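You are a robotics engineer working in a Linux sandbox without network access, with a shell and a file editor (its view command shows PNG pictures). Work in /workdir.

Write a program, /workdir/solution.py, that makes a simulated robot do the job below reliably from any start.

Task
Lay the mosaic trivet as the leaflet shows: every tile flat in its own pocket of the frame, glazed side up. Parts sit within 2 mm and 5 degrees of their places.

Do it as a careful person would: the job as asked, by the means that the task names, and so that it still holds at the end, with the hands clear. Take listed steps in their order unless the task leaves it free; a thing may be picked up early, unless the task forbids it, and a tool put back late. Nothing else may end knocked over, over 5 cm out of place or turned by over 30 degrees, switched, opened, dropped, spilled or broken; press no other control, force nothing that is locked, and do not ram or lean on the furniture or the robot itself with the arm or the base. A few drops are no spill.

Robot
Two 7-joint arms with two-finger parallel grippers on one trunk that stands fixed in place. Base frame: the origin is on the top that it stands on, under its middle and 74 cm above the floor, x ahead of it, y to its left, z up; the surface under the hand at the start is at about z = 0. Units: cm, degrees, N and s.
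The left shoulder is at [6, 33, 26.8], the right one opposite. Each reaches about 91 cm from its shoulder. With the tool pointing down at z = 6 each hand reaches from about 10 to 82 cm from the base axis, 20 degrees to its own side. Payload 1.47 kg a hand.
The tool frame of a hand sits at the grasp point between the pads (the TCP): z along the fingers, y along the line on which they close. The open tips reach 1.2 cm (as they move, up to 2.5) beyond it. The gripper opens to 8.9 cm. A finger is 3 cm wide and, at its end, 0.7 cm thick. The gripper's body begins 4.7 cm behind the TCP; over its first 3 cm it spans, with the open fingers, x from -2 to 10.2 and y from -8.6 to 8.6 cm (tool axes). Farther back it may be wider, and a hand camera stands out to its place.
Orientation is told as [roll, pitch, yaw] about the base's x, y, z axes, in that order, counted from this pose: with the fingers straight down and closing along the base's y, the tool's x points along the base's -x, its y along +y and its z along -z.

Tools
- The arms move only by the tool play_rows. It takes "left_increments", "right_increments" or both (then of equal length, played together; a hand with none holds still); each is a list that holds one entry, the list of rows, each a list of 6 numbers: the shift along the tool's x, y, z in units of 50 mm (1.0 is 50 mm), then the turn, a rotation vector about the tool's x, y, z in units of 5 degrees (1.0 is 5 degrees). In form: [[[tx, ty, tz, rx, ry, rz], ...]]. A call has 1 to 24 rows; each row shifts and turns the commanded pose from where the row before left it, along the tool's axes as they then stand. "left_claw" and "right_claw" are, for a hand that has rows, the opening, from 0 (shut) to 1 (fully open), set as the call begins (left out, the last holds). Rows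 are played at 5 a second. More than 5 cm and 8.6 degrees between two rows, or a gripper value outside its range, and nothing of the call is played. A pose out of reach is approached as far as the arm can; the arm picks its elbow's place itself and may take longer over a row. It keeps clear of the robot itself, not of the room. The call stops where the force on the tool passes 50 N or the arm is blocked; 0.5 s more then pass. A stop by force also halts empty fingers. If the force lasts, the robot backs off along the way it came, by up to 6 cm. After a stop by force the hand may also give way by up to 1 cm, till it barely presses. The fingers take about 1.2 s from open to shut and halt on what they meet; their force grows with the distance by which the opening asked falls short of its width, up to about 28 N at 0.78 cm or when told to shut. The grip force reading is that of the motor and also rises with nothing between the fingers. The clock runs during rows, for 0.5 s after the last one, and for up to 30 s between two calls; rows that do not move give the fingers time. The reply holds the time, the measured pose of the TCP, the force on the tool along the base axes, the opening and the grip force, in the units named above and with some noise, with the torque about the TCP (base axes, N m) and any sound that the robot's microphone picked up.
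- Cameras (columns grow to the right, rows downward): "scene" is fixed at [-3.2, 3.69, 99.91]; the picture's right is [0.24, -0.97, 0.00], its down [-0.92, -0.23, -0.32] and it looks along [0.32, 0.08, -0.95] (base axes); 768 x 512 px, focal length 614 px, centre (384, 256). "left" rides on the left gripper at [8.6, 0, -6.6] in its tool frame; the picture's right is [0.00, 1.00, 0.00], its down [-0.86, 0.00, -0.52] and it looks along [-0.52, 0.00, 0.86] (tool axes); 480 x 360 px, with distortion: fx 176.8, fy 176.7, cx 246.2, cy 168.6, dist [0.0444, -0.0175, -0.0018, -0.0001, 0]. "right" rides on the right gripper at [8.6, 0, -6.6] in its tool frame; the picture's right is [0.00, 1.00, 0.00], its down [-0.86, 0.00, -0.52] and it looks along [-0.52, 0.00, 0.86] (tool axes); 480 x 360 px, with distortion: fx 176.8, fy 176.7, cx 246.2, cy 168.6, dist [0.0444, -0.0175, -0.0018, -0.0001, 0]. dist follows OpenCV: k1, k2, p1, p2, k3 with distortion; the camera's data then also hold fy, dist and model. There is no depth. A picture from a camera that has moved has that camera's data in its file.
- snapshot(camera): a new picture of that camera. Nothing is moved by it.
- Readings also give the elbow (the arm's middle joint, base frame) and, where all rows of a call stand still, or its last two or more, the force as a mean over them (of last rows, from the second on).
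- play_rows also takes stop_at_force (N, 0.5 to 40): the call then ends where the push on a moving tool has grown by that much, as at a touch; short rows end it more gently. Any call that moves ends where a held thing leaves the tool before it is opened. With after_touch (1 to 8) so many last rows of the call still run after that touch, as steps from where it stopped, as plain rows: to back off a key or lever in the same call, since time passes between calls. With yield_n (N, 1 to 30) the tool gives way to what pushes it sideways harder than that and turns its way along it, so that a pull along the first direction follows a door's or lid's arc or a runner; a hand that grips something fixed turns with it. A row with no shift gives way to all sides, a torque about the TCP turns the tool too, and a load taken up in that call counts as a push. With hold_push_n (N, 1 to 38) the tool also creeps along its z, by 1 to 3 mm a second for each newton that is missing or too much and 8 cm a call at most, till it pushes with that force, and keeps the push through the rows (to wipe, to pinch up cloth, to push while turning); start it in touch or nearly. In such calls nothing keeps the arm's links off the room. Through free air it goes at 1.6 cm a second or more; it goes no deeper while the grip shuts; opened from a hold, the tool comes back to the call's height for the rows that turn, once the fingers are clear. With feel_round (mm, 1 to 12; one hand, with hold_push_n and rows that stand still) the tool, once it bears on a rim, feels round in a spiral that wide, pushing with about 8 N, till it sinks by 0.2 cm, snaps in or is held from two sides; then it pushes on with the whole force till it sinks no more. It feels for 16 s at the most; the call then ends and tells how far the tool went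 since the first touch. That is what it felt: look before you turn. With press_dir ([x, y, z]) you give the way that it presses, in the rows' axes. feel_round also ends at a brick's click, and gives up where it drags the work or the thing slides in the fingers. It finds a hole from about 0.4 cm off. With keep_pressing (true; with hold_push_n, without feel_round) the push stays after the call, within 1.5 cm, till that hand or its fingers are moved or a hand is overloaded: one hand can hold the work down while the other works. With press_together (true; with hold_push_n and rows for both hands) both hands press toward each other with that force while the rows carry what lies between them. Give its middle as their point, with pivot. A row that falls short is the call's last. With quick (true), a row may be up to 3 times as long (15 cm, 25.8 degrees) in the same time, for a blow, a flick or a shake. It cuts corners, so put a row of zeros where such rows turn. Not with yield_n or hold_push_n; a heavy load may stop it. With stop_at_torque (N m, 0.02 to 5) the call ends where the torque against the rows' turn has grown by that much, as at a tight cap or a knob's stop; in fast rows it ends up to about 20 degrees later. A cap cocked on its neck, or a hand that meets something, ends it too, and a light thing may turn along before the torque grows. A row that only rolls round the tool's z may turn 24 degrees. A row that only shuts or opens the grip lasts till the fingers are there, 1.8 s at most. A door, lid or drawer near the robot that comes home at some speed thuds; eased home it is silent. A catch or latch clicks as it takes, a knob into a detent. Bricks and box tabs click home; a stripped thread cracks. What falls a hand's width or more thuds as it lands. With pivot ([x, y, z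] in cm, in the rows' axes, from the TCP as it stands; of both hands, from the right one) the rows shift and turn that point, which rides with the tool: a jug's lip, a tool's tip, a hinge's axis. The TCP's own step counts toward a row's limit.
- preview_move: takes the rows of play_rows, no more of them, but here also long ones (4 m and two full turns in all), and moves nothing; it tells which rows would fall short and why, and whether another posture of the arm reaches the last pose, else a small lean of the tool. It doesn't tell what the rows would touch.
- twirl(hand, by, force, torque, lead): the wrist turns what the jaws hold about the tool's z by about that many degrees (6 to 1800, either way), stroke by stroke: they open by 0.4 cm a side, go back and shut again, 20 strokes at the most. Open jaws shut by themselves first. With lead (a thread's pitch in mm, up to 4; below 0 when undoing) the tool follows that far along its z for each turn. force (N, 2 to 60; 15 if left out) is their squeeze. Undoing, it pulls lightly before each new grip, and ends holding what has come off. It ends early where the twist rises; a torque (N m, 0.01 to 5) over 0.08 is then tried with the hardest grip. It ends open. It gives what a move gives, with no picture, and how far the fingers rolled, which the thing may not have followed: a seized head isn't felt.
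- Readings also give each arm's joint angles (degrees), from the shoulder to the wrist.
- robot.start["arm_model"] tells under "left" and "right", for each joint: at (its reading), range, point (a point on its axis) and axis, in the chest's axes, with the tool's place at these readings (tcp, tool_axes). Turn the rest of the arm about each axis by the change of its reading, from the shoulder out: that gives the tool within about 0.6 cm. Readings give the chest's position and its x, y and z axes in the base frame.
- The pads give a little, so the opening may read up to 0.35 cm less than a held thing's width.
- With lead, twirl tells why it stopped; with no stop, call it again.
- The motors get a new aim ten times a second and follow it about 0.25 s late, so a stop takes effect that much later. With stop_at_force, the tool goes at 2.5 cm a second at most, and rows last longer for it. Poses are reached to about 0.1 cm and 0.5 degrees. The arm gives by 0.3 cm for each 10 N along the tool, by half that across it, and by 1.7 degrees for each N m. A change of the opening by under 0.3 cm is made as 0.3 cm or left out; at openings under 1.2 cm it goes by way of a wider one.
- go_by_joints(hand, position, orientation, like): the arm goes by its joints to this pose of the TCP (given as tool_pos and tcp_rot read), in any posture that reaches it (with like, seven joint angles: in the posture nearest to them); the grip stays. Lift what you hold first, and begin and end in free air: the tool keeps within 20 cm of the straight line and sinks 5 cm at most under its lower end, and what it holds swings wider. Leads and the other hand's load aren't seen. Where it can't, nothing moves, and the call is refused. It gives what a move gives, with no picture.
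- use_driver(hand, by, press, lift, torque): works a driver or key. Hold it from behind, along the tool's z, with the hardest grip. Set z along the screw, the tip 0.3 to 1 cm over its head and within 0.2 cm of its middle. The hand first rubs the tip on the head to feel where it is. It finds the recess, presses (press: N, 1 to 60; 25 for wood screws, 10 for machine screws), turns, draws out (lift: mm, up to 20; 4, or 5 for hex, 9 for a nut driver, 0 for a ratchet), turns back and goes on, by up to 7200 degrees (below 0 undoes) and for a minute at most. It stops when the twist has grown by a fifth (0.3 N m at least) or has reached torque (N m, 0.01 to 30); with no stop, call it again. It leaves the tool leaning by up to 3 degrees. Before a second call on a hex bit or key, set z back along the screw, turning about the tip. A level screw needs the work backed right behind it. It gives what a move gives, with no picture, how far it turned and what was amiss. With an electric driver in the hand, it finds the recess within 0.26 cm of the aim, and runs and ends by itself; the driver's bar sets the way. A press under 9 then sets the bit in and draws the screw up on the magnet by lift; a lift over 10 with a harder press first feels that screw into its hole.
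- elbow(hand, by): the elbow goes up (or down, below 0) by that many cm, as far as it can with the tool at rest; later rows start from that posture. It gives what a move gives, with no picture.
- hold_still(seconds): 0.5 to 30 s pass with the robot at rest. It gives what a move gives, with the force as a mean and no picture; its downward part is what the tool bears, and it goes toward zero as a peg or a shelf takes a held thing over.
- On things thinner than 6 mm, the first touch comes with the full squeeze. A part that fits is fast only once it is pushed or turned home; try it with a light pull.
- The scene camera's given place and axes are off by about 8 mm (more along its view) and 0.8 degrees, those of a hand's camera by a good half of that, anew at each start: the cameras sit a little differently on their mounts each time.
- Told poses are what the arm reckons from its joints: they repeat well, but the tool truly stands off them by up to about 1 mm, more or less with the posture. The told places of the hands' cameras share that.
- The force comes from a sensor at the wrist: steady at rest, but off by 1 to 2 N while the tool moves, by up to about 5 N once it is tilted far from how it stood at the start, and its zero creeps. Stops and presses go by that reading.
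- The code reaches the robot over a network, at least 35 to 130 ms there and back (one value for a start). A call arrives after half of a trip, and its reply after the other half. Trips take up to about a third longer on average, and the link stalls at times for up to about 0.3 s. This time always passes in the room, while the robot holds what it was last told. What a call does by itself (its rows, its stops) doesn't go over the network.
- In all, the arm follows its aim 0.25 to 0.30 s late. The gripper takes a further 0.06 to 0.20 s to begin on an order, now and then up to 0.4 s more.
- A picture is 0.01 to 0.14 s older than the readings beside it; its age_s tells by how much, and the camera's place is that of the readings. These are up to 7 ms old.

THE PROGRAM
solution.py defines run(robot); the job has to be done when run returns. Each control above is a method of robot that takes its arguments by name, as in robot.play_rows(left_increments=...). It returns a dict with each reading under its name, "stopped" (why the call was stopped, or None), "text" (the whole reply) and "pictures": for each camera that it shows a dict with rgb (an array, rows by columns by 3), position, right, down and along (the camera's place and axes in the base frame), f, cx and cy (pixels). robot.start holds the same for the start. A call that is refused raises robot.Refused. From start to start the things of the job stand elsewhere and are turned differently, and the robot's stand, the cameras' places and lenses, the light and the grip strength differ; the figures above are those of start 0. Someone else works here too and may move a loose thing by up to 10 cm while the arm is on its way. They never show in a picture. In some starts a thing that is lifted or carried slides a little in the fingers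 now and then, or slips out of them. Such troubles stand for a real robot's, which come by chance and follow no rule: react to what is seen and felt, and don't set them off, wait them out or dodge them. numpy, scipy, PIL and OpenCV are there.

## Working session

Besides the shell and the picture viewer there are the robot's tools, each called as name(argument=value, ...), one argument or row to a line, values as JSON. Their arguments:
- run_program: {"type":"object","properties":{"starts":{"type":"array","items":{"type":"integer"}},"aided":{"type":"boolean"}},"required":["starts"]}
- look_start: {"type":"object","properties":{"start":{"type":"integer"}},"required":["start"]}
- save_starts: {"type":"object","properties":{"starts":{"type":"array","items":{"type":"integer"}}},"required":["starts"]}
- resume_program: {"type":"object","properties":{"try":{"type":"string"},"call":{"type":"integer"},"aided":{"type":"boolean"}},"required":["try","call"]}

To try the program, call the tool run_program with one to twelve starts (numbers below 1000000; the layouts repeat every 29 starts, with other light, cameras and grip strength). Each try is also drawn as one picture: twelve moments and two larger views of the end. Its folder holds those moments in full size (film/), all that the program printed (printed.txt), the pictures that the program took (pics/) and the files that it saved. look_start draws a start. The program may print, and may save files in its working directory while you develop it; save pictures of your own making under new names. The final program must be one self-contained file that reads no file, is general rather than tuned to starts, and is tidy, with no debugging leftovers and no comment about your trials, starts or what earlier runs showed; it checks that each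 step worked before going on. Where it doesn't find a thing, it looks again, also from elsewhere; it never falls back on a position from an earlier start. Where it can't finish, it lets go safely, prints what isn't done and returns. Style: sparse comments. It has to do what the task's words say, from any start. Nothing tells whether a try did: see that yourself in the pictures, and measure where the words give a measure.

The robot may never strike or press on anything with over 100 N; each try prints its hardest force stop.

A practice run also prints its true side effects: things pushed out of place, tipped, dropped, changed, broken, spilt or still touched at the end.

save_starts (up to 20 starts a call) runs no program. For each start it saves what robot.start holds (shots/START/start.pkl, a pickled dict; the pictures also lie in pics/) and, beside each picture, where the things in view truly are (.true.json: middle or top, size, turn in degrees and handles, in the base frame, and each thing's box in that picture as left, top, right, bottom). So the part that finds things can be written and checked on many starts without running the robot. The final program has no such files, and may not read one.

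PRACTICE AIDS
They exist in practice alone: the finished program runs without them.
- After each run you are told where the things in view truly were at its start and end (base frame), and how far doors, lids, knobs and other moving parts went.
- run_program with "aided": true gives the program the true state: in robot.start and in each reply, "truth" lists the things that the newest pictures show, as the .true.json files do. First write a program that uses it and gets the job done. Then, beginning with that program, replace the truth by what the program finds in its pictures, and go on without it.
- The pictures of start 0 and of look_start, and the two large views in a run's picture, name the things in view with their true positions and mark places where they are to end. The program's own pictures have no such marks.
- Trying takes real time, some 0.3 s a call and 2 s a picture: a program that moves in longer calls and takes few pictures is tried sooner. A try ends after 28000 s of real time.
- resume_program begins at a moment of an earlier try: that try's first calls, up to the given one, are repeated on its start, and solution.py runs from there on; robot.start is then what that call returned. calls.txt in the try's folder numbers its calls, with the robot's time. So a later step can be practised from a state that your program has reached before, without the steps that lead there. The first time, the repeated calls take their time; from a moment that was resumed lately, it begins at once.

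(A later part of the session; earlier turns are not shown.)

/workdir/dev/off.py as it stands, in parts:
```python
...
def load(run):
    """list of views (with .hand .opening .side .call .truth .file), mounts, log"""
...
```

```bash
cd /workdir && cat > dev/calls.py <<'E'
import pickle,sys
s,log=pickle.load(open(f'/workdir/runs/{sys.argv[1]}/log.pkl','rb'))
log=[l for l in log if isinstance(l[1],dict)]
for k in range(int(sys.argv[2]),min(len(log),int(sys.argv[3]))+1):
    n,kw,r=log[k-1]
    side='left' if 'left' in str(kw) else 'right'
    if not isinstance(r,dict): print(k,n,'REFUSED',r); continue
    if n=='snapshot': print(k,n); continue
    print(k,n[:4],len(kw.get(side+'_increments',[[]])[0]),*[f'{a[-5:]}={round(b,2) if isinstance(b,float) else b}' for a,b in kw.items() if 'incr' not in a and a!='after_touch'],'T' if 'a touch' in r['text'] else '',(r['stopped'] or '')[:70],*[r.get(side+x) for x in ('_tool_pos','_tcp_rot','_wrist_force','_opening','_finger_force')+(('_joint angles',) if len(sys.argv)>4 else ())],*[(a,b) for a,b in r.items() if 'sound' in a or 'heard' in a])
E
python dev/calls.py 015_start1 232 238; python dev/calls.py 015_start2 219 224;  python dev/calls.py 015_start3 279 283; python dev/calls.py 015_start3 294 297; echo; python dev/calls.py 015_start3 95 98; python dev/calls.py 015_start2 260 263; python dev/calls.py 015_start2 453 455 q; grep -E "again|peck|seated|hover|top" runs/015_start2/trace.txt | cut -c1-80 | awk '{$1="";print}' | tr '\n' '|' | sed 's/| top/\n/g; s/±[0-9.]*//g' | cut -c1-330
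```

```text
232 snapshot
233 play 5   [27.44, -3.32, 4.45] [-0.2, 0.0, -6.8] [0.2, 0.2, -0.1] 1.24 0.0
234 play 18 force=1.5 T  [27.46, -3.33, 3.95] [-0.2, 0.0, -6.8] [0.6, -0.3, 1.0] 1.24 0.2
235 play 1   [27.42, -3.34, 4.15] [-0.2, 0.0, -6.8] [0.3, 0.0, -0.2] 1.24 0.1
236 play 5 _claw=0.35   [27.43, -3.31, 4.18] [0.2, 0.3, -6.8] [0.2, -0.2, -0.2] 3.04 0.1
237 play 10 force=3   [27.47, -3.32, 3.72] [0.2, 0.3, -6.8] [0.2, 0.0, 0.2] 3.04 0.0
238 play 5 _claw=0.0   [27.46, -3.27, 3.87] [0.2, 0.0, -6.7] [-0.3, 0.4, 3.6] 0.0 21.8
219 play 1   [23.13, 48.19, 3.72] [0.1, -0.1, 62.7] [0.3, 0.0, -0.2] 3.04 0.0
220 play 1   [23.13, 48.19, 3.72] [0.1, 0.0, 62.7] [0.2, 0.1, 0.1] 3.04 0.1
221 play 1   [23.07, 48.28, 3.61] [0.1, -0.1, 62.7] [0.2, -0.2, -0.1] 3.04 0.0
222 play 1   [23.06, 48.28, 3.6] [-0.4, 0.1, 62.7] [0.3, -0.2, 0.0] 3.04 0.0
223 play 1   [23.13, 48.19, 3.69] [0.1, -0.1, 62.7] [0.1, 0.1, 0.0] 3.04 0.1
224 play 5 _claw=0.0  stopped in row 3 (left hand): the held thing left the tool; the comman [23.11, 48.2, 3.83] [0.1, 0.0, 62.7] [0.2, 0.1, 1.0] 0.0 23.1
279 play 1   [27.84, 2.35, 3.57] [0.0, 0.1, -13.0] [-0.6, -0.3, 0.3] 3.04 0.0
280 play 1   [27.83, 2.35, 3.57] [0.0, 0.1, -13.0] [-0.7, -0.4, 0.2] 3.04 0.0
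281 play 1   [27.84, 2.37, 3.69] [0.0, 0.1, -13.0] [-0.3, -0.4, 0.2] 3.04 0.1
282 play 1   [27.85, 2.36, 3.69] [0.0, 0.1, -13.0] [-0.3, -0.4, -0.1] 3.04 0.1
283 play 5 _claw=0.0   [27.81, 2.43, 3.8] [-0.1, -0.1, -13.1] [-2.5, -1.3, 6.5] 0.0 22.2
294 play 1   [40.32, -5.92, 4.09] [0.1, -0.1, -10.5] [-0.2, 0.0, 0.4] 1.27 0.0
295 play 5 _claw=0.35   [40.39, -5.9, 4.13] [-0.2, 0.1, -10.6] [-0.7, -0.2, 0.2] 3.08 0.0
296 play 10 force=3   [40.41, -5.91, 3.68] [-0.2, 0.1, -10.6] [-1.0, 0.1, 0.0] 3.08 0.0
297 play 5 _claw=0.0   [40.43, -5.88, 3.81] [-0.2, 0.0, -10.6] [-0.7, -0.6, 4.0] 0.0 21.7

95 play 1   [36.4, -12.12, 3.44] [0.1, -0.1, -81.3] [-0.5, 0.1, 0.1] 3.04 0.1
96 play 5 _claw=0.0   [36.4, -12.12, 3.44] [0.1, -0.1, -80.8] [-0.5, -0.2, 0.3] 2.37 27.5
97 play 4   [36.4, -12.13, 6.81] [0.1, -0.1, -80.8] [-0.3, -0.1, -0.2] 2.37 27.6
98 play 16  stopped in row 12 (right hand): the held thing left the tool; the comm [35.62, 14.96, 6.84] [0.3, 0.4, -6.4] [-0.3, 0.2, 0.0] 0.0 23.1
260 play 11 force=3   [35.78, -16.4, 3.67] [0.2, -0.1, -30.4] [-0.3, -0.6, 0.4] 3.04 0.1
261 play 5 _claw=0.0   [35.78, -16.4, 3.68] [0.2, -0.1, -30.4] [-0.4, -1.0, 0.7] 2.35 28.1
262 play 4   [35.78, -16.42, 6.82] [0.2, -0.1, -30.5] [-0.1, -0.6, 0.1] 2.35 28.1
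263 play 15  stopped in row 5 (right hand): the held thing left the tool; the comma [34.08, -3.79, 6.8] [-0.3, 0.0, -13.4] [-0.7, -0.4, 0.7] 0.0 22.8
453 play 20 force=1.5 T  [32.17, 14.81, 5.0] [0.2, 0.0, 0.0] [0.0, 0.8, 3.4] 1.32 0.0 [151.2, -65.3, -91.8, 137.6, 106.1, -71.0, 105.7]
454 play 3   [32.13, 14.85, 6.78] [-0.1, 0.4, 0.0] [0.2, 0.0, 0.6] 1.32 0.1 [149.9, -64.7, -88.9, 137.0, 109.0, -72.3, 104.1]
455 play 10 _claw=0.15   [31.25, 2.58, 6.82] [0.0, 0.0, 4.9] [0.2, 0.2, 0.8] 1.32 0.0 [175.4, -77.1, -89.5, 118.5, 101.6, -84.2, 118.3]
 top 1.4 held [ 0.037 -0.008 0.431] 2.35| hold hover 2.35 ['12 -1.56', '11 -1.26', '12 -0.09']| again [-0.087 0.022 -0.033 0.006 0.031 -0.101]| peck 0 0 True [ 0.014 -0.007 -0.02 0.1 -0. -0.133] 3.1| seated 0.02
 1.4 held [-0.023 0.011 0.504] 2.35| hold hover 2.35 ['12 -1.51', '11 -1.23', '12 0.05']| again [ 0.028 -0.033 -0.009 0.011 0.011 -0.043]| peck 0 0 True [ 0.047 -0.04 -0.018 0. -0.2 0.058] 0.6| seated 0.03
 1.42 held [0.032 0.008 0.474] 2.35| hold hover 2.35 ['12 -1.32', '11 -0.97', '12 0.25']| again [-0.001 -0.018 0.009 0. 0.003 -0.021]| peck 0 0 True [-0.011 0.001 0.023 -0.2 -0. 0.229] 2.8| seated 0.0
 1.44 held [0.001 0.02 0.53 ] 2.35| hold hover 2.35 ['6 0.04', '11 -0.39', '12 0.99']| again [ 0.006 -0.008 -0.003 -0.027 -0.019 0.085]| peck 0 0 True [-0.023 -0.038 0.11 -0.3 -0.101 0.224] 3.1| seated -0.03
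 1.43 held [0.053 0.017 0.464] 2.35| hold hover 2.35 ['12 -0.23', '11 -0.30', '12 1.25']| again [-0.017 0.038 0.002 0.089 0.213 0.219]| peck 0 0 True [ 0.003 -0.018 0.044 -0. 0.2 0.221] 0.1| seated -0.01
 1.41 held [-0.042 0.016 0.454] 2.35| hold hover 2.35 ['12 -0.35', '11 -0.49', '12 0.27']| again [-0.023 -0.016 -0.037 -0.011 -0.031 0.05 ]| peck 0 0 True [ 0.042 0.026 -0.006 -0.1 -0.1 0.049] 0.0| seated -0.02
 1.43 held [-0.007 0.002 0.254] 2.35| hold hover 2.35 ['7 1.77', '12 -1.05', '12 0.64']| again [-0.09 -0.021 0.031 -0.006 -0.088 -0.202]| peck 0 0 True [ 0.052 -0.008 0.234 0. 0. -0. ] 3.1| seated -0.02
 1.42 held [0.016 0.028 0.244] 2.35| SETBACK the right arm was stopped: stopped in row 5 (right hand): the held
 1.41 held [-0.035 -0.043 0.471] 2.35| hold hover 2.35 ['12 -0.99', '11 -0.68', '12 0.71']| again [-0.037 -0.03 -0.003 -0.017 0.021 0.054]| peck 0 0 True [ 0.033 0.013 0.22 -0.1 0. -0.296] 0.1| seated 0.02
 1.43 held [-0.03 0.06 0.254] 2.35| hold hover 2.35 ['12 -0.63', '12 -0.17', '12 1.06']| again [-0.048 0.044 -0.006 0.062 -0.039 -0.092]| peck 0 0 True [-0.047 0.003 0.272 0. 0. -0.188] 0.3| seated 0.04
 1.43 held [0.006 0.037 0.291] 2.35| hold hover 2.35 ['11 -0.34', '9 -0.48', '12 1.26']| again [ 0.012 0.02 -0.004 0.03 0.034 0.026]| peck 0 0 True [-0.036 0.047 0.3 0.1 -0.1 -0.042] 0.5| seated 0.04
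 1.41 held [ 0.008 -0.001 0.234] 4.96| hold hover 4.96 ['4 -1.55', '12 -0.97', '12 0.17']| again [ 0.015 -0.039 0.041 0.007 0.007 0.01 ]| peck 0 0 True [ 0.014 0.028 0.272 -0.2 -0. 0.015] 0.5| seated 0.03
 1.43 held [-0.009 0.031 0.244] 2.35| hold hover 2.35 ['12 -0.64', '12 -0.64', '12 0.47']| again [-0.03 0.034 -0.001 -0.02 0.021 0.016]| peck 0 0 True [ 0.011 -0.025 0.234 0. 0. -0.001] 1.0| seated -0.02
 1.4 held [-0.005 0.042 0.27 ] 2.35| hold hover 2.35 ['12 -0.94', '12 -0.83', '12 -0.17']| again [ 0.033 -0. 0. -0.069 0.085 0.003]| peck 0 0 True [-0.042 -0.009 0.26 0. 0.1 -0.015] 1.1| seated -0.02
 1.42 held [ 0.007 -0.007 0.334] 2.35| hold hover 2.35 ['12 -0.75', '12 0.08', '12 0.49']| again [ 0.001 0.038 -0.004 -0.043 -0.018 -0.07 ]| peck 0 0 True [ 0.019 -0.019 0.284 -0.2 0.1 -0.079] 1.0| seated -0.01
 1.41 held [-0.036 -0.095 0.283] 4.96| hold hover 4.96 ['12 0.05', '12 0.21', '12 0.90']| again [ 0.016 -0.035 -0.002 0.088 0.08 0.03 ]| peck 0 0 True [ 0.034 0.017 0.283 -0.1 -0.3 -0.018] 1.0| seated -0.04|
```

```bash
cd /workdir && cat dev/p1.py
```

```text
"""Lay the mosaic trivet as its leaflet shows: small tiles first, then oblong, then large."""
from contextlib import suppress
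from dataclasses import dataclass
from itertools import product

import cv2
import numpy as np
from scipy import ndimage
from scipy.spatial.transform import Rotation

# Sizes of the kit and of the gripper. Lengths are in cm and angles in degrees throughout.
CELLS, PITCH, JOINT, THICK = 6, 2.6, 0.2, 1.0
OUTER, INNER = 9.4, 7.85
RIM_HEIGHT, POCKET_DEPTH, RIB_HEIGHT = 2.1, 0.6, 0.4
TRAY_FLOOR, TRAY_RIM = 0.4, 1.2
SIZES = {(1, 1): 'small', (2, 1): 'oblong', (2, 2): 'large'}
CARD_WIDTH, CARD_HEIGHT, CARD_LEAN = 42.0, 30.6, 30.0
PLAN_UP, PLAN_RIGHT, PLAN_SCALE = 6.33, 13.38, 0.4745
TIP_REACH = ([0.0, 1.3, 2.4, 3.1, 4.0, 5.0, 6.0, 8.9], [2.42, 2.5, 2.5, 2.47, 2.39, 2.26, 2.08, 1.2])
FULL_OPEN = 8.9

TRAVEL = 6.8
DOWN = np.diag([-1.0, 1.0, -1.0, 1.0])
SIDES = np.array([[1.0, 0, 0], [0, 1, 0], [-1, 0, 0], [0, -1, 0]])


class Setback(Exception):
    """A step did not work out."""


# ---------------------------------------------------------------- geometry

def pose(x=0.0, y=0.0, z=0.0, yaw=0.0):
    c, s = np.cos(np.radians(yaw)), np.sin(np.radians(yaw))
    return np.array([[c, -s, 0, x], [s, c, 0, y], [0, 0, 1, z], [0, 0, 0, 1.0]])


def twist(v):
    """The pose given by a shift v[:3] and a rotation vector v[3:]."""
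    T = pose(*v[:3])
    T[:3, :3] = cv2.Rodrigues(np.radians(np.asarray(v[3:], float)))[0]
    return T


def untwist(T):
    return np.r_[T[:3, 3], Rotation.from_matrix(T[:3, :3]).as_rotvec(degrees=True)]


def between(A, B):
    return np.linalg.inv(A) @ B


def apply(T, points):
    return np.asarray(points, float) @ T[:3, :3].T + T[:3, 3]


def yaw_of(T):
    return np.degrees(np.arctan2(T[1, 0], T[0, 0]))


def tilt_of(T):
    return np.degrees(np.arccos(min(1.0, T[2, 2])))


def level(T, z):
    return pose(T[0, 3], T[1, 3], z, yaw_of(T))


def apart(A, B):
    return np.linalg.norm(A[:2, 3] - B[:2, 3])


def wrap(angle, period=360):
    return (angle + period / 2) % period - period / 2


def unit(v):
    return v / (np.linalg.norm(v, axis=-1, keepdims=True) + 1e-9)


def grid(xs, ys, zs=(0.0,)):
    return np.stack(np.meshgrid(xs, ys, zs, indexing='ij'), -1).reshape(-1, 3)


def span(half, step):
    return np.arange(-round(half / step), round(half / step) + 1) * step


def tip_reach(opening):
    return np.interp(opening, *TIP_REACH)


def solve(misses, spread, start=None, soft=0.5):
    """Robust least squares of pixel misses; spread is each unknown's likely size."""
    spread = np.asarray(spread, float)
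    x = np.zeros(len(spread)) if start is None else start.copy()
    prior = (0.4 / spread) ** 2
    for _ in range(3):
        r = misses(x)
        J = np.stack([misses(x + d) - r for d in np.eye(len(x)) * 1e-4], 1) * 1e4
        step = np.zeros(len(x))
        for scale in (8, 4, 2, 1, 1):
            w = 1 / (1 + ((r + J @ step) / (soft * scale)) ** 2)
            step = -np.linalg.solve(J.T @ (J * w[:, None]) + np.diag(prior), J.T @ (w * r) + prior * x)
        x = x + step
    return x


# ---------------------------------------------------------------- pictures

class View:
    """A picture with its camera; `seen` is false where the hand hides the room."""

    def __init__(self, picture, hand, mount, opening):
        self.picture, self.hand, self.opening = picture, hand, opening
        self.rgb = np.asarray(picture['rgb'], np.float32)
        self.camera = hand @ mount
        self.seen = np.zeros(self.rgb.shape[:2], np.float32)
        self.seen[4:-4, 4:-4] = 1

    def pixels(self, points, camera=None):
        camera = self.camera if camera is None else camera
        p = self.picture
        local = (points - camera[:3, 3]) @ camera[:3, :3]
        depth = np.maximum(local[..., 2], 0.3)
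        x, y = local[..., 0] / depth, local[..., 1] / depth
        k1, k2, p1, p2, k3 = p.get('dist', [0] * 5)
        r = np.minimum(x * x + y * y, 3.5)
        gain = 1 + r * (k1 + r * (k2 + r * k3))
        u = x * gain + 2 * p1 * x * y + p2 * (r + 2 * x * x)
        v = y * gain + 2 * p2 * x * y + p1 * (r + 2 * y * y)
        return np.stack([p['f'] * u + p['cx'], p.get('fy', p['f']) * v + p['cy']], -1) - 0.5

    def hide(self, points):
        hull = cv2.convexHull(self.pixels(points).clip(-3000, 3000).astype(np.int32))
        cv2.fillConvexPoly(self.seen, hull, 0)

    def shows(self, points):
        return sample(self.seen, self.pixels(points)) > 0.99

    def colours(self, points):
        return sample(self.rgb, self.pixels(points))

    def across(self, points, along, outward, reach):
        """Cuts across an edge: pixels, normals, offsets, and the colours with their slopes there."""
        uv = self.pixels(points)
        tangent = unit(self.pixels(points + 0.01 * along) - uv)
        normal = tangent[:, ::-1] * [-1, 1]
        normal *= np.sign(((self.pixels(points + 0.01 * outward) - uv) * normal).sum(1))[:, None]
        s = span(reach + 3, 0.25)
        cuts = uv[:, None] + s[:, None] * normal[:, None]
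        colour = np.mean([sample(self.rgb, cuts + k * tangent[:, None], cv2.INTER_CUBIC) for k in span(2, 1)], 0)
        slope = 4 * ndimage.gaussian_filter1d(colour, 3, axis=1, order=1)
        return uv, normal, s[12:-12], colour, slope[:, 12:-12]


def sample(image, uv, how=cv2.INTER_LINEAR):
    flat = uv.reshape(-1, uv.shape[-2], 2).astype(np.float32)
    return cv2.remap(image, flat, None, how).reshape(uv.shape[:-1] + image.shape[2:])


@dataclass
class Edges:
    """Points of a model, and where one picture shows the edges through them."""
    view: View
    points: np.ndarray
    uv: np.ndarray
    normal: np.ndarray

    @classmethod
    def at_peaks(cls, view, points, uv, normal, s, strength, least, trust=1.0, masked=True):
        peaks = strength * (strength == ndimage.maximum_filter1d(strength, 3, axis=1))
        k = (peaks * trust).argmax(1).clip(1, len(s) - 2)
        a, b, c = (strength[np.arange(len(k)), k + i] for i in (-1, 0, 1))
        offset = s[k] + 0.125 * (a - c) / np.minimum(a - 2 * b + c, -1e-6)
        good = (b > least) & (b >= a) & (b >= c) & (sample(view.seen, uv) > 0.99 if masked else True)
        return cls(view, points[good], (uv + offset[:, None] * normal)[good], normal[good])

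    def misses(self, T, camera=None):
        return ((self.view.pixels(apply(T, self.points), camera) - self.uv) * self.normal).sum(1)


# ---------------------------------------------------------------- frame and leaflet
# A frame's pose lies in the middle of its rim's top, with x toward the handle.

def search_frame(view, planes, reach_x, reach_y):
    """The best match of a wooden rim with a handle on any of these planes: (score, pose)."""
    step = 0.4
    x, y = np.meshgrid(span(12.8, step), span(12.8, step), indexing='ij')
    ring = np.maximum(abs(x), abs(y))
    tab = (np.minimum(abs(x), abs(y)) < 1.8) & (ring > OUTER) & (ring < 11.8)
    wood = (ring > INNER) & (ring < OUTER) | tab & (x > OUTER)
    around = ((ring > OUTER) & (ring < 11) | tab) & ~wood
    template = (wood / wood.sum() - around / around.sum()).astype(np.float32)
    red, blue = view.rgb[..., 0], view.rgb[..., 2]
    woody = np.clip((red - blue) / (red + blue + 20) * 4 - 0.35, 0, 1)
    woody = (woody - 0.4) * view.seen
    xs, ys = span(reach_x + 12.8, step), span(reach_y + 12.8, step)
    points = grid(xs, ys).reshape(len(xs), len(ys), 3)
    best = (-1.0, None)
    for plane in planes:
        scores = cv2.matchTemplate(sample(woody, view.pixels(apply(plane, points))), template, cv2.TM_CCORR)
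        if scores.max() > best[0]:
            i, j = np.array(np.unravel_index(scores.argmax(), scores.shape)) + len(x) // 2
            best = (float(scores.max()), plane @ pose(xs[i], ys[j]))
    return best


def spot_frame(view, x, y, reach):
    return search_frame(view, [pose(x, y, RIM_HEIGHT, yaw) for yaw in range(0, 360, 3)], reach, reach)


def rim_edges(view, T, reach):
    outward = np.repeat(SIDES, 40, 0)
    along = np.cross([0, 0, 1], outward)
    points = outward * OUTER + along * np.tile(np.linspace(-8.6, 8.6, 40), 4)[:, None]
    bare = (outward[:, 0] < 1) | (abs(points[:, 1]) > 3.6)
    points, along, outward = points[bare], along[bare] @ T[:3, :3].T, outward[bare] @ T[:3, :3].T
    uv, normal, s, _, slope = view.across(apply(T, points), along, outward, reach)
    return Edges.at_peaks(view, points, uv, normal, s, slope[..., 2] - slope[..., 0], 5)


def fit_rim(view, guess, spread, reaches=(8, 3, 2)):
    """The frame's pose near a guess, or None if the picture does not bear it out."""
    x = np.zeros(6)
    for reach in reaches:
        edges = rim_edges(view, guess @ twist(x), reach)
        x = solve(lambda d: edges.misses(guess @ twist(d)), spread, x, reach / 6)
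    T = guess @ twist(x)
    hits = edges.points[abs(edges.misses(T)) < 0.7]
    per_side = (hits @ SIDES.T > OUTER - 0.1).sum(0)
    return T if len(hits) >= 25 and min(per_side[::2].sum(), per_side[1::2].sum()) >= 4 else None


def finger_edges(view, reach):
    inward = np.repeat(SIDES[1::2], 8, 0)
    points = grid(np.tile(np.linspace(-0.8, 0.8, 8), 2), (0,), (-tip_reach(view.opening),)) - inward * view.opening / 2
    turn = view.hand[:3, :3]
    uv, normal, s, _, slope = view.across(apply(view.hand, points), turn[:, 0], inward @ turn.T, reach)
    return Edges.at_peaks(view, points, uv, normal, s, slope[..., 0], 5, masked=False)


def fit_mount(views, frames, mount):
    """How a camera sits on its hand and where the frame is, from the frame's pose as each view shows it."""
    rims = [rim_edges(view, T, 2) for view, T in zip(views, frames)]
    frame, fingers = level(frames[0], RIM_HEIGHT), []

    def misses(x):
        M, T, shifts = mount @ twist(x[:6]), frame @ pose(x[6], x[7], 0, x[8]), x[10:].reshape(-1, 6)
        return np.concatenate([e.misses(T @ twist(d), e.view.hand @ M) for e, d in zip(rims, shifts)]
                              + [e.misses(np.eye(4), M) + x[9] for e in fingers])

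    for _ in range(2):
        x = solve(misses, [0.6] * 3 + [0.3] * 3 + [2, 2, 4, 1] + ([0.04] * 3 + [0.07] * 3) * len(views))
        print('fit', x[:10], abs(x[10:].reshape(-1, 6)).max(0), np.mean(abs(misses(x)) < 0.7), [len(e.points) for e in fingers])
        if abs(x[10:].reshape(-1, 6)[:, :3]).max() > 0.3 or np.mean(abs(misses(x)) < 0.7) < 0.8:
            raise Setback('the views of the frame disagree')
        for view in views:
            view.camera = view.hand @ mount @ twist(x[:6])
        fingers = [finger_edges(view, 4) for view in views]
    return mount @ twist(x[:6]), frame @ pose(x[6], x[7], 0, x[8])


@dataclass(eq=False)
class Pocket:
    """Its pose is that of the laid tile's top within the frame, with x along the longer side."""
    cells: tuple
    pose: np.ndarray
    shade: str = ''
    filled: bool = False


def read_pockets(views, frame):
    """Join the cells of the frame's grid that no rib parts."""
    joined = np.zeros((2 * CELLS - 1,) * 2, bool)
    joined[::2, ::2] = True
    for i, j in np.argwhere(np.indices(joined.shape).sum(0) % 2):
        x, y = (np.array([i, j]) - CELLS + 1) * PITCH / 2
        rib = frame @ pose(x, y, RIB_HEIGHT - POCKET_DEPTH, 0 if i % 2 else 90)
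        points = apply(rib, grid(span(0.5, 0.05), span(0.8, 0.1))).reshape(21, 17, 3)
        pale = [(v.colours(points) @ [-0.3, 0, 1]).mean(1) for v in views if v.shows(points).all()]
        if not pale:
            raise Setback('part of the frame is hidden')
        joined[i, j] = np.median([p[6:15].max() - max(p[0], p[-1]) for p in pale]) < 15
    pockets = []
    for box in ndimage.find_objects(ndimage.label(joined)[0]):
        cells = [(s.stop - s.start + 1) // 2 for s in box]
        x, y = [(s.start + s.stop + 1 - 2 * CELLS) * PITCH / 4 for s in box]
        place = pose(x, y, THICK - POCKET_DEPTH, 90 * (cells[1] > cells[0]))
        pockets.append(Pocket((max(cells), min(cells)), place))
    if any(p.cells not in SIZES for p in pockets) or sum(np.prod(p.cells) for p in pockets) != CELLS ** 2:
        raise Setback('the pockets are not clear')
    return pockets


# The leaflet's pose lies in the middle of its foot, with x away from the reader.
CARD_FACE = twist([0, 0, 0, 0, CARD_LEAN - 90, 0])
CARD_PLAN = CARD_FACE @ pose(PLAN_UP, -PLAN_RIGHT) @ np.diag([PLAN_SCALE] * 3 + [1])


def read_leaflet(view, near, pockets):
    """Give each pocket the shade that the drawing from above has; returns the leaflet's pose."""
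    feet = [near @ pose(yaw=yaw) @ pose(x) for yaw in span(30, 5) for x in span(13, 0.65)]
    score, plan = search_frame(view, [foot @ CARD_PLAN for foot in feet], 0.8, 44)
    plan = fit_rim(view, plan, [2, 2, 2, 5, 1, 3], (4, 2, 2)) if score > 0.35 else None
    if plan is None:
        raise Setback('the leaflet is not in sight')
    patches = [apply(plan @ p.pose @ pose(z=-p.pose[2, 3]), grid(span(0.6, 0.3), span(0.6, 0.3)) * [*p.cells, 0])
               for p in pockets]
    light = np.array([view.colours(patch).mean(1) for patch in patches])
    light = (light - light.mean(1).min()) / np.ptp(light.mean(1))
    if light.std(1).max() > 0.08 or not all(view.shows(patch).all() for patch in patches):
        raise Setback('the leaflet does not match the pockets')
    for pocket, value in zip(pockets, light.mean(1)):
        pocket.shade = 'white' if value > 0.65 else 'grey' if value > 0.16 else 'black'
    return level(plan @ np.linalg.inv(CARD_PLAN), 0)
```

```bash
cd /workdir && cat dev/p2.py dev/p3.py
```

```text
# ---------------------------------------------------------------- tiles

@dataclass(eq=False)
class Tile:
    """Its pose lies in the middle of its top, with x along the longer side."""
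    cells: tuple
    pose: np.ndarray
    shade: str = ''
    light: float = 0.0


def half_of(cells):
    return (np.array(cells) * PITCH - JOINT) / 2


def corners_of(cells, T, margin=0.0):
    x, y = half_of(cells) + margin
    return apply(T, grid((-x, x), (-y, y), (0, -THICK)))


def spot_tiles(view, plane, reach):
    """Plain, colourless rectangles of a tile's size on a level plane, the clearest first."""
    step, found = 0.13, []
    xs = span(reach + 3, step)
    points = grid(xs, xs).reshape(len(xs), len(xs), 3)
    tone = np.log(cv2.GaussianBlur(view.rgb, (0, 0), 0.6) + 12)
    for yaw in range(0, 90, 6):
        uv = view.pixels(apply(plane @ pose(yaw=yaw), points))
        flat, seen = sample(tone, uv), sample(view.seen, uv)
        slopes = np.gradient(flat, step, axis=(0, 1))
        for cells in ((1, 1), (2, 1), (1, 2), (2, 2)):
            n = (half_of(cells) / step).round().astype(int)
            sides, rough = [], 0
            for axis, slope in enumerate(slopes):
                strip = cv2.blur(slope, ((7, 1), (1, 7))[axis])
                strip = np.sqrt(cv2.transform(strip * strip, np.ones((1, 3))))
                rough = np.maximum(rough, cv2.dilate(strip, np.ones(2 * n - 9)))
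                strip = cv2.dilate(strip, np.ones(((3, 1), (1, 3))[axis]))
                strip = cv2.erode(strip, np.ones(((1, 2 * n[1] - 9), (2 * n[0] - 9, 1))[axis]))
                sides += [np.roll(strip, shift, axis) for shift in (-n[axis], n[axis])]
            score = np.prod(sides, 0) ** 0.125 * np.min(sides, 0) ** 0.5 / (rough + 0.35)
            score *= cv2.erode(seen, np.ones(2 * n + 1), borderValue=0)
            for i, j in np.argwhere((score > 0.8) & (score == cv2.dilate(score, np.ones((9, 9))))):
                colour = np.exp(flat[i - 4:i + 5, j - 4:j + 5].mean((0, 1)))
                if np.hypot(xs[i], xs[j]) < reach and colour.max() < 1.35 * colour.min():
                    T = plane @ pose(yaw=yaw) @ pose(xs[i], xs[j], 0, 90 * (cells == (1, 2)))
                    found.append((score[i, j], Tile((max(cells), min(cells)), T, light=colour.mean() - 12)))
    tiles = []
    for score, tile in sorted(found, key=lambda item: -item[0]):
        if all(apart(tile.pose, t.pose) > 0.8 * (half_of(t.cells) + half_of(tile.cells))[1] for t in tiles):
            tiles.append(tile)
            tile.score = score
    return tiles


def tile_edges(view, cells, T, reach):
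    """The edges of the top, and the lower edges of those sides that show as a clear band."""
    outward = np.repeat(SIDES, 12, 0)
    along = np.cross([0, 0, 1], outward)
    top = (outward + along * np.tile(np.linspace(-0.72, 0.72, 12), 4)[:, None]) * [*half_of(cells), 0]
    ray = between(T, view.camera)[:3, 3] - top
    band = view.picture['f'] * THICK * (ray * outward).sum(1) / (ray * ray).sum(1)
    use = np.r_[(band < 0.5) | (band > 2.5), band > 2.5]
    points = np.r_[top, top - [0, 0, THICK]][use]
    own = view.colours(apply(T, np.r_[top - 0.5 * outward, top - [0, 0, 0.55]][use]))[:, None]
    along, outward = (np.r_[d, d][use] @ T[:3, :3].T for d in (along, outward))
    uv, normal, s, colour, slope = view.across(apply(T, points), along, outward, reach)
    # Unlike a shadow's edge, a tile's edge changes the hue and borders on the tile's own colour.
    slope = slope - 0.55 * slope.mean(2, keepdims=True)
    stray = np.linalg.norm(colour[:, 1:-23] - own, axis=2) / (6 + 0.15 * np.linalg.norm(own, axis=2))
    return Edges.at_peaks(view, points, uv, normal, s, np.linalg.norm(slope, axis=2), 1.2, 1 / (1 + stray ** 4))


def fit_tile(views, cells, guess, spread, reaches=(7, 3, 1.5)):
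    """A tile's pose near a guess, and the share of its edges that the pictures bear out."""
    x = np.zeros(7)
    for reach in reaches:
        edges = [tile_edges(view, cells, guess @ twist(x[:6]), reach) for view in views]

        def misses(d):
            return np.concatenate([e.misses(guess @ twist(d[:6])) for e in edges]) + d[6]

        x = solve(misses, [*spread, 0.1], x, reach / 5)
    return guess @ twist(x[:6]), np.sum(abs(misses(x)) < 0.6) / (48 * len(views))


def spot_trays(view, plane):
    """Large blue or green patches: (pose of the rim's top, half sizes)."""
    step = 0.3
    xs, ys = span(30, step), span(60, step)
    uv = view.pixels(apply(plane, grid(xs, ys).reshape(len(xs), len(ys), 3)))
    red, green, blue = cv2.split(sample(view.rgb * view.seen[..., None], uv) + 5)
    mask = (blue > 1.6 * red) | (green > 0.6 * (red + blue))
    trays = []
    for outline in cv2.findContours(ndimage.binary_opening(mask).T.astype(np.uint8), cv2.RETR_EXTERNAL, 1)[0]:
        if cv2.contourArea(outline) * step ** 2 > 250:
            (i, j), size, yaw = cv2.minAreaRect(outline)
            trays.append((plane @ pose(xs[0] + i * step, ys[0] + j * step, 0, yaw), np.array(size) * step / 2))
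    return trays


# ---------------------------------------------------------------- arms
# A hand's pose lies at the TCP, with z up the fingers and x away from its camera.

BEAR = 0.07


class Arm:
    """With its wrist flipped over, an arm works close to its own base; otherwise it reaches far."""

    def __init__(self, robot, side):
        self.robot, self.side = robot, side
        model = robot.start['arm_model'][side]
        self.base = np.array(model['point'][0][:2])
        self.sense = round(model['axis'][0][2])
        self.calibrated = self.parked = False
        self.flipped = None
        self.read(robot.start)
        self.aim = self.hand
        picture = robot.start['pictures'][side]
        camera = pose(*picture['position'])
        camera[:3, :3] = np.array([picture[axis] for axis in ('right', 'down', 'along')]).T
        self.mount = between(self.hand, camera)

    def read(self, reply):
        self.hand = pose(*reply[self.side + '_tool_pos'])
        self.hand[:3, :3] = Rotation.from_euler('xyz', reply[self.side + '_tcp_rot'], degrees=True).as_matrix()
        self.opening = reply[self.side + '_opening']
        self.push = reply[self.side + '_wrist_force'][2]
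        self.elbow = np.array(reply[self.side + '_elbow'])
        self.touched = 'a touch in row' in reply['text']
        return reply

    def polar(self, T):
        d = T[:2, 3] - self.base
        return np.hypot(*d), np.degrees(np.arctan2(d[1], d[0]))

    def wrist_turn(self, T, flipped):
        return wrap(yaw_of(T) - self.polar(T)[1] - (0 if flipped else 180))

    def reaches(self, T, flipped):
        near, far = (13, 54) if flipped else (22.5, 71.5)
        return near < self.polar(T)[0] < far and abs(self.wrist_turn(T, flipped)) < 150

    def way(self, start, goal, step):
        """Poses from start to goal that go round the arm's base and keep the wrist within its range."""
        ends = np.array([[*T[:3, 3], self.wrist_turn(T, self.flipped), *untwist(between(level(T, T[2, 3]), T))]
                         for T in (start, goal)])
        nearest = min(self.polar(start)[0], self.polar(goal)[0], 30)

        def at(t):
            x, y, z, turn, *lean = [1 - t, t] @ ends
            radius, bearing = self.polar(pose(x, y))
            turn += 0 if self.flipped else 180
            return pose(*self.base, z, bearing) @ pose(max(radius, nearest), 0, 0, turn) @ twist(lean)

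        pace = np.array([untwist(between(at(t), at(t + 0.01))) * 100 for t in np.linspace(0, 0.99, 12)])
        count = int((np.linalg.norm(pace.reshape(-1, 2, 3), axis=2) / [step, 7.5]).max()) + 1
        return [at((k + 1) / count) for k in range(count)]

    def play(self, path, opening=None, **options):
        """Play poses as rows; returns why the robot stopped them early, if it did."""
        self.parked = False
        if opening is not None:
            options[self.side + '_claw'] = float(opening / FULL_OPEN)
        for first in range(0, len(path), 24):
            part = [self.aim] + path[first:first + 24]
            rows = [(untwist(DOWN @ between(a, b) @ DOWN) / 5).round(6).tolist() for a, b in zip(part, part[1:])]
            reply = self.read(self.robot.play_rows(**{self.side + '_increments': [rows]}, **options))
            self.aim = self.hand if reply['stopped'] else part[-1]
            if reply['stopped']:
                return reply['stopped']
        return None

    def move(self, *goals, opening=None, step=4.0, rest=1, **options):
        """Go through free air. The commanded pose is never told, so the readings keep it in step."""
        path = [self.aim]
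        for goal in goals:
            path += self.way(path[-1], goal, step)
        stopped = self.play(path[1:] + path[-1:] * rest, opening, **options)
        if stopped:
            raise Setback(f'the {self.side} arm was stopped: {stopped}')
        miss = untwist(between(self.aim, self.hand))
        worst = max(np.linalg.norm(miss[:3]), np.linalg.norm(miss[3:]) / 4)
        self.aim = self.aim @ twist(miss * (1 if worst > 0.3 else 0.6))
        if worst > 0.8:
            raise Setback(f'the {self.side} arm fell short')

    def settle(self, goal, within):
        """Close in on a pose till the readings put the hand within these distances along its axes."""
        for _ in range(5):
            if (abs(between(goal, self.hand)[:3, 3]) < within).all():
                return
            self.move(goal, rest=0)

    def grip(self, opening):
        self.play([self.aim] * 5, opening)

    def lift(self, z, **options):
        self.move(level(self.aim, max(z, self.aim[2, 3])), step=1.5, **options)

    def touch(self, goal, force=1.5):
        """Creep toward a pose and bear lightly on whatever is met; returns whether something was."""
        start, push = self.aim, self.push
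        way = between(start, goal)[:3, 3]
        length = np.linalg.norm(way)
        steps = np.r_[np.linspace(0, length - BEAR, int(min(22, length / 0.06 + 2)))[1:], length, length]
        stopped = self.play([start @ pose(*unit(way) * s) for s in steps], stop_at_force=force, after_touch=2)
        if stopped:
            raise Setback(f'the {self.side} arm was stopped: {stopped}')
        if not self.touched and self.push < push + force:
            return False
        self.aim = start @ pose(*unit(way) * (between(start, self.hand)[:3, 3] @ unit(way) + BEAR))
        return True

    def tips(self):
        return self.hand[2, 3] - tip_reach(self.opening)

    def look(self):
        view = View(self.robot.snapshot(camera=self.side)['pictures'][self.side], self.hand, self.mount, self.opening)
        gap, tip = self.opening / 2, -tip_reach(self.opening)
        margin = 0.15 if self.calibrated else 0.7
        outline = [(gap - margin, tip - margin), (gap + 0.9 + margin, tip - margin), (gap - margin, 6),
                   (gap + 2.6 + margin, tip + 4.5), (gap + 4 + margin, 6)]
        for side in (-1, 1):
            view.hide(apply(self.hand, [(x, side * y, z) for x in (-1.6, 1.6) for y, z in outline]))
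        view.hide(apply(self.hand, grid((-2.5, 2), span(9, 1), (3.8, 6))))
        return view

    def park(self, flipped=None):
        """Wait off to the side, where there is room to change the posture."""
        heading = -50 * self.sense
        out = pose(*self.base, 30, heading) @ pose(38)
        if not self.parked:
            bearing = self.polar(self.aim)[1]
            slant = {None: yaw_of(self.aim) - bearing, True: 0, False: heading}[self.flipped]
            over = [pose(*self.base, 30, b) @ pose(38, 0, 0, slant) for b in np.linspace(bearing, heading, 4)]
            self.move(level(self.aim, max(self.aim[2, 3], 12)), *over)
        if flipped is not None and flipped != self.flipped:
            like = [-50, 10, 0, 100, 170, -70, 0] if flipped else [-50, -15, 0, 125, 0, 70, -130]
            self.read(self.robot.go_by_joints(hand=self.side, position=out[:3, 3].tolist(), like=like,
                                              orientation=[0, 0, heading if flipped else 2 * heading]))
            self.aim, self.flipped = self.hand, flipped
        self.parked = True

    def raise_elbow(self):
        sideways = between(pose(*self.base, 0, self.polar(self.hand)[1]), pose(*self.elbow))[1, 3]
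        if abs(sideways) > 14:
            self.read(self.robot.elbow(hand=self.side, by=10))
            self.aim = self.hand
            print('elbow', sideways, between(pose(*self.base, 0, self.polar(self.hand)[1]), pose(*self.elbow))[:3, 3])
```

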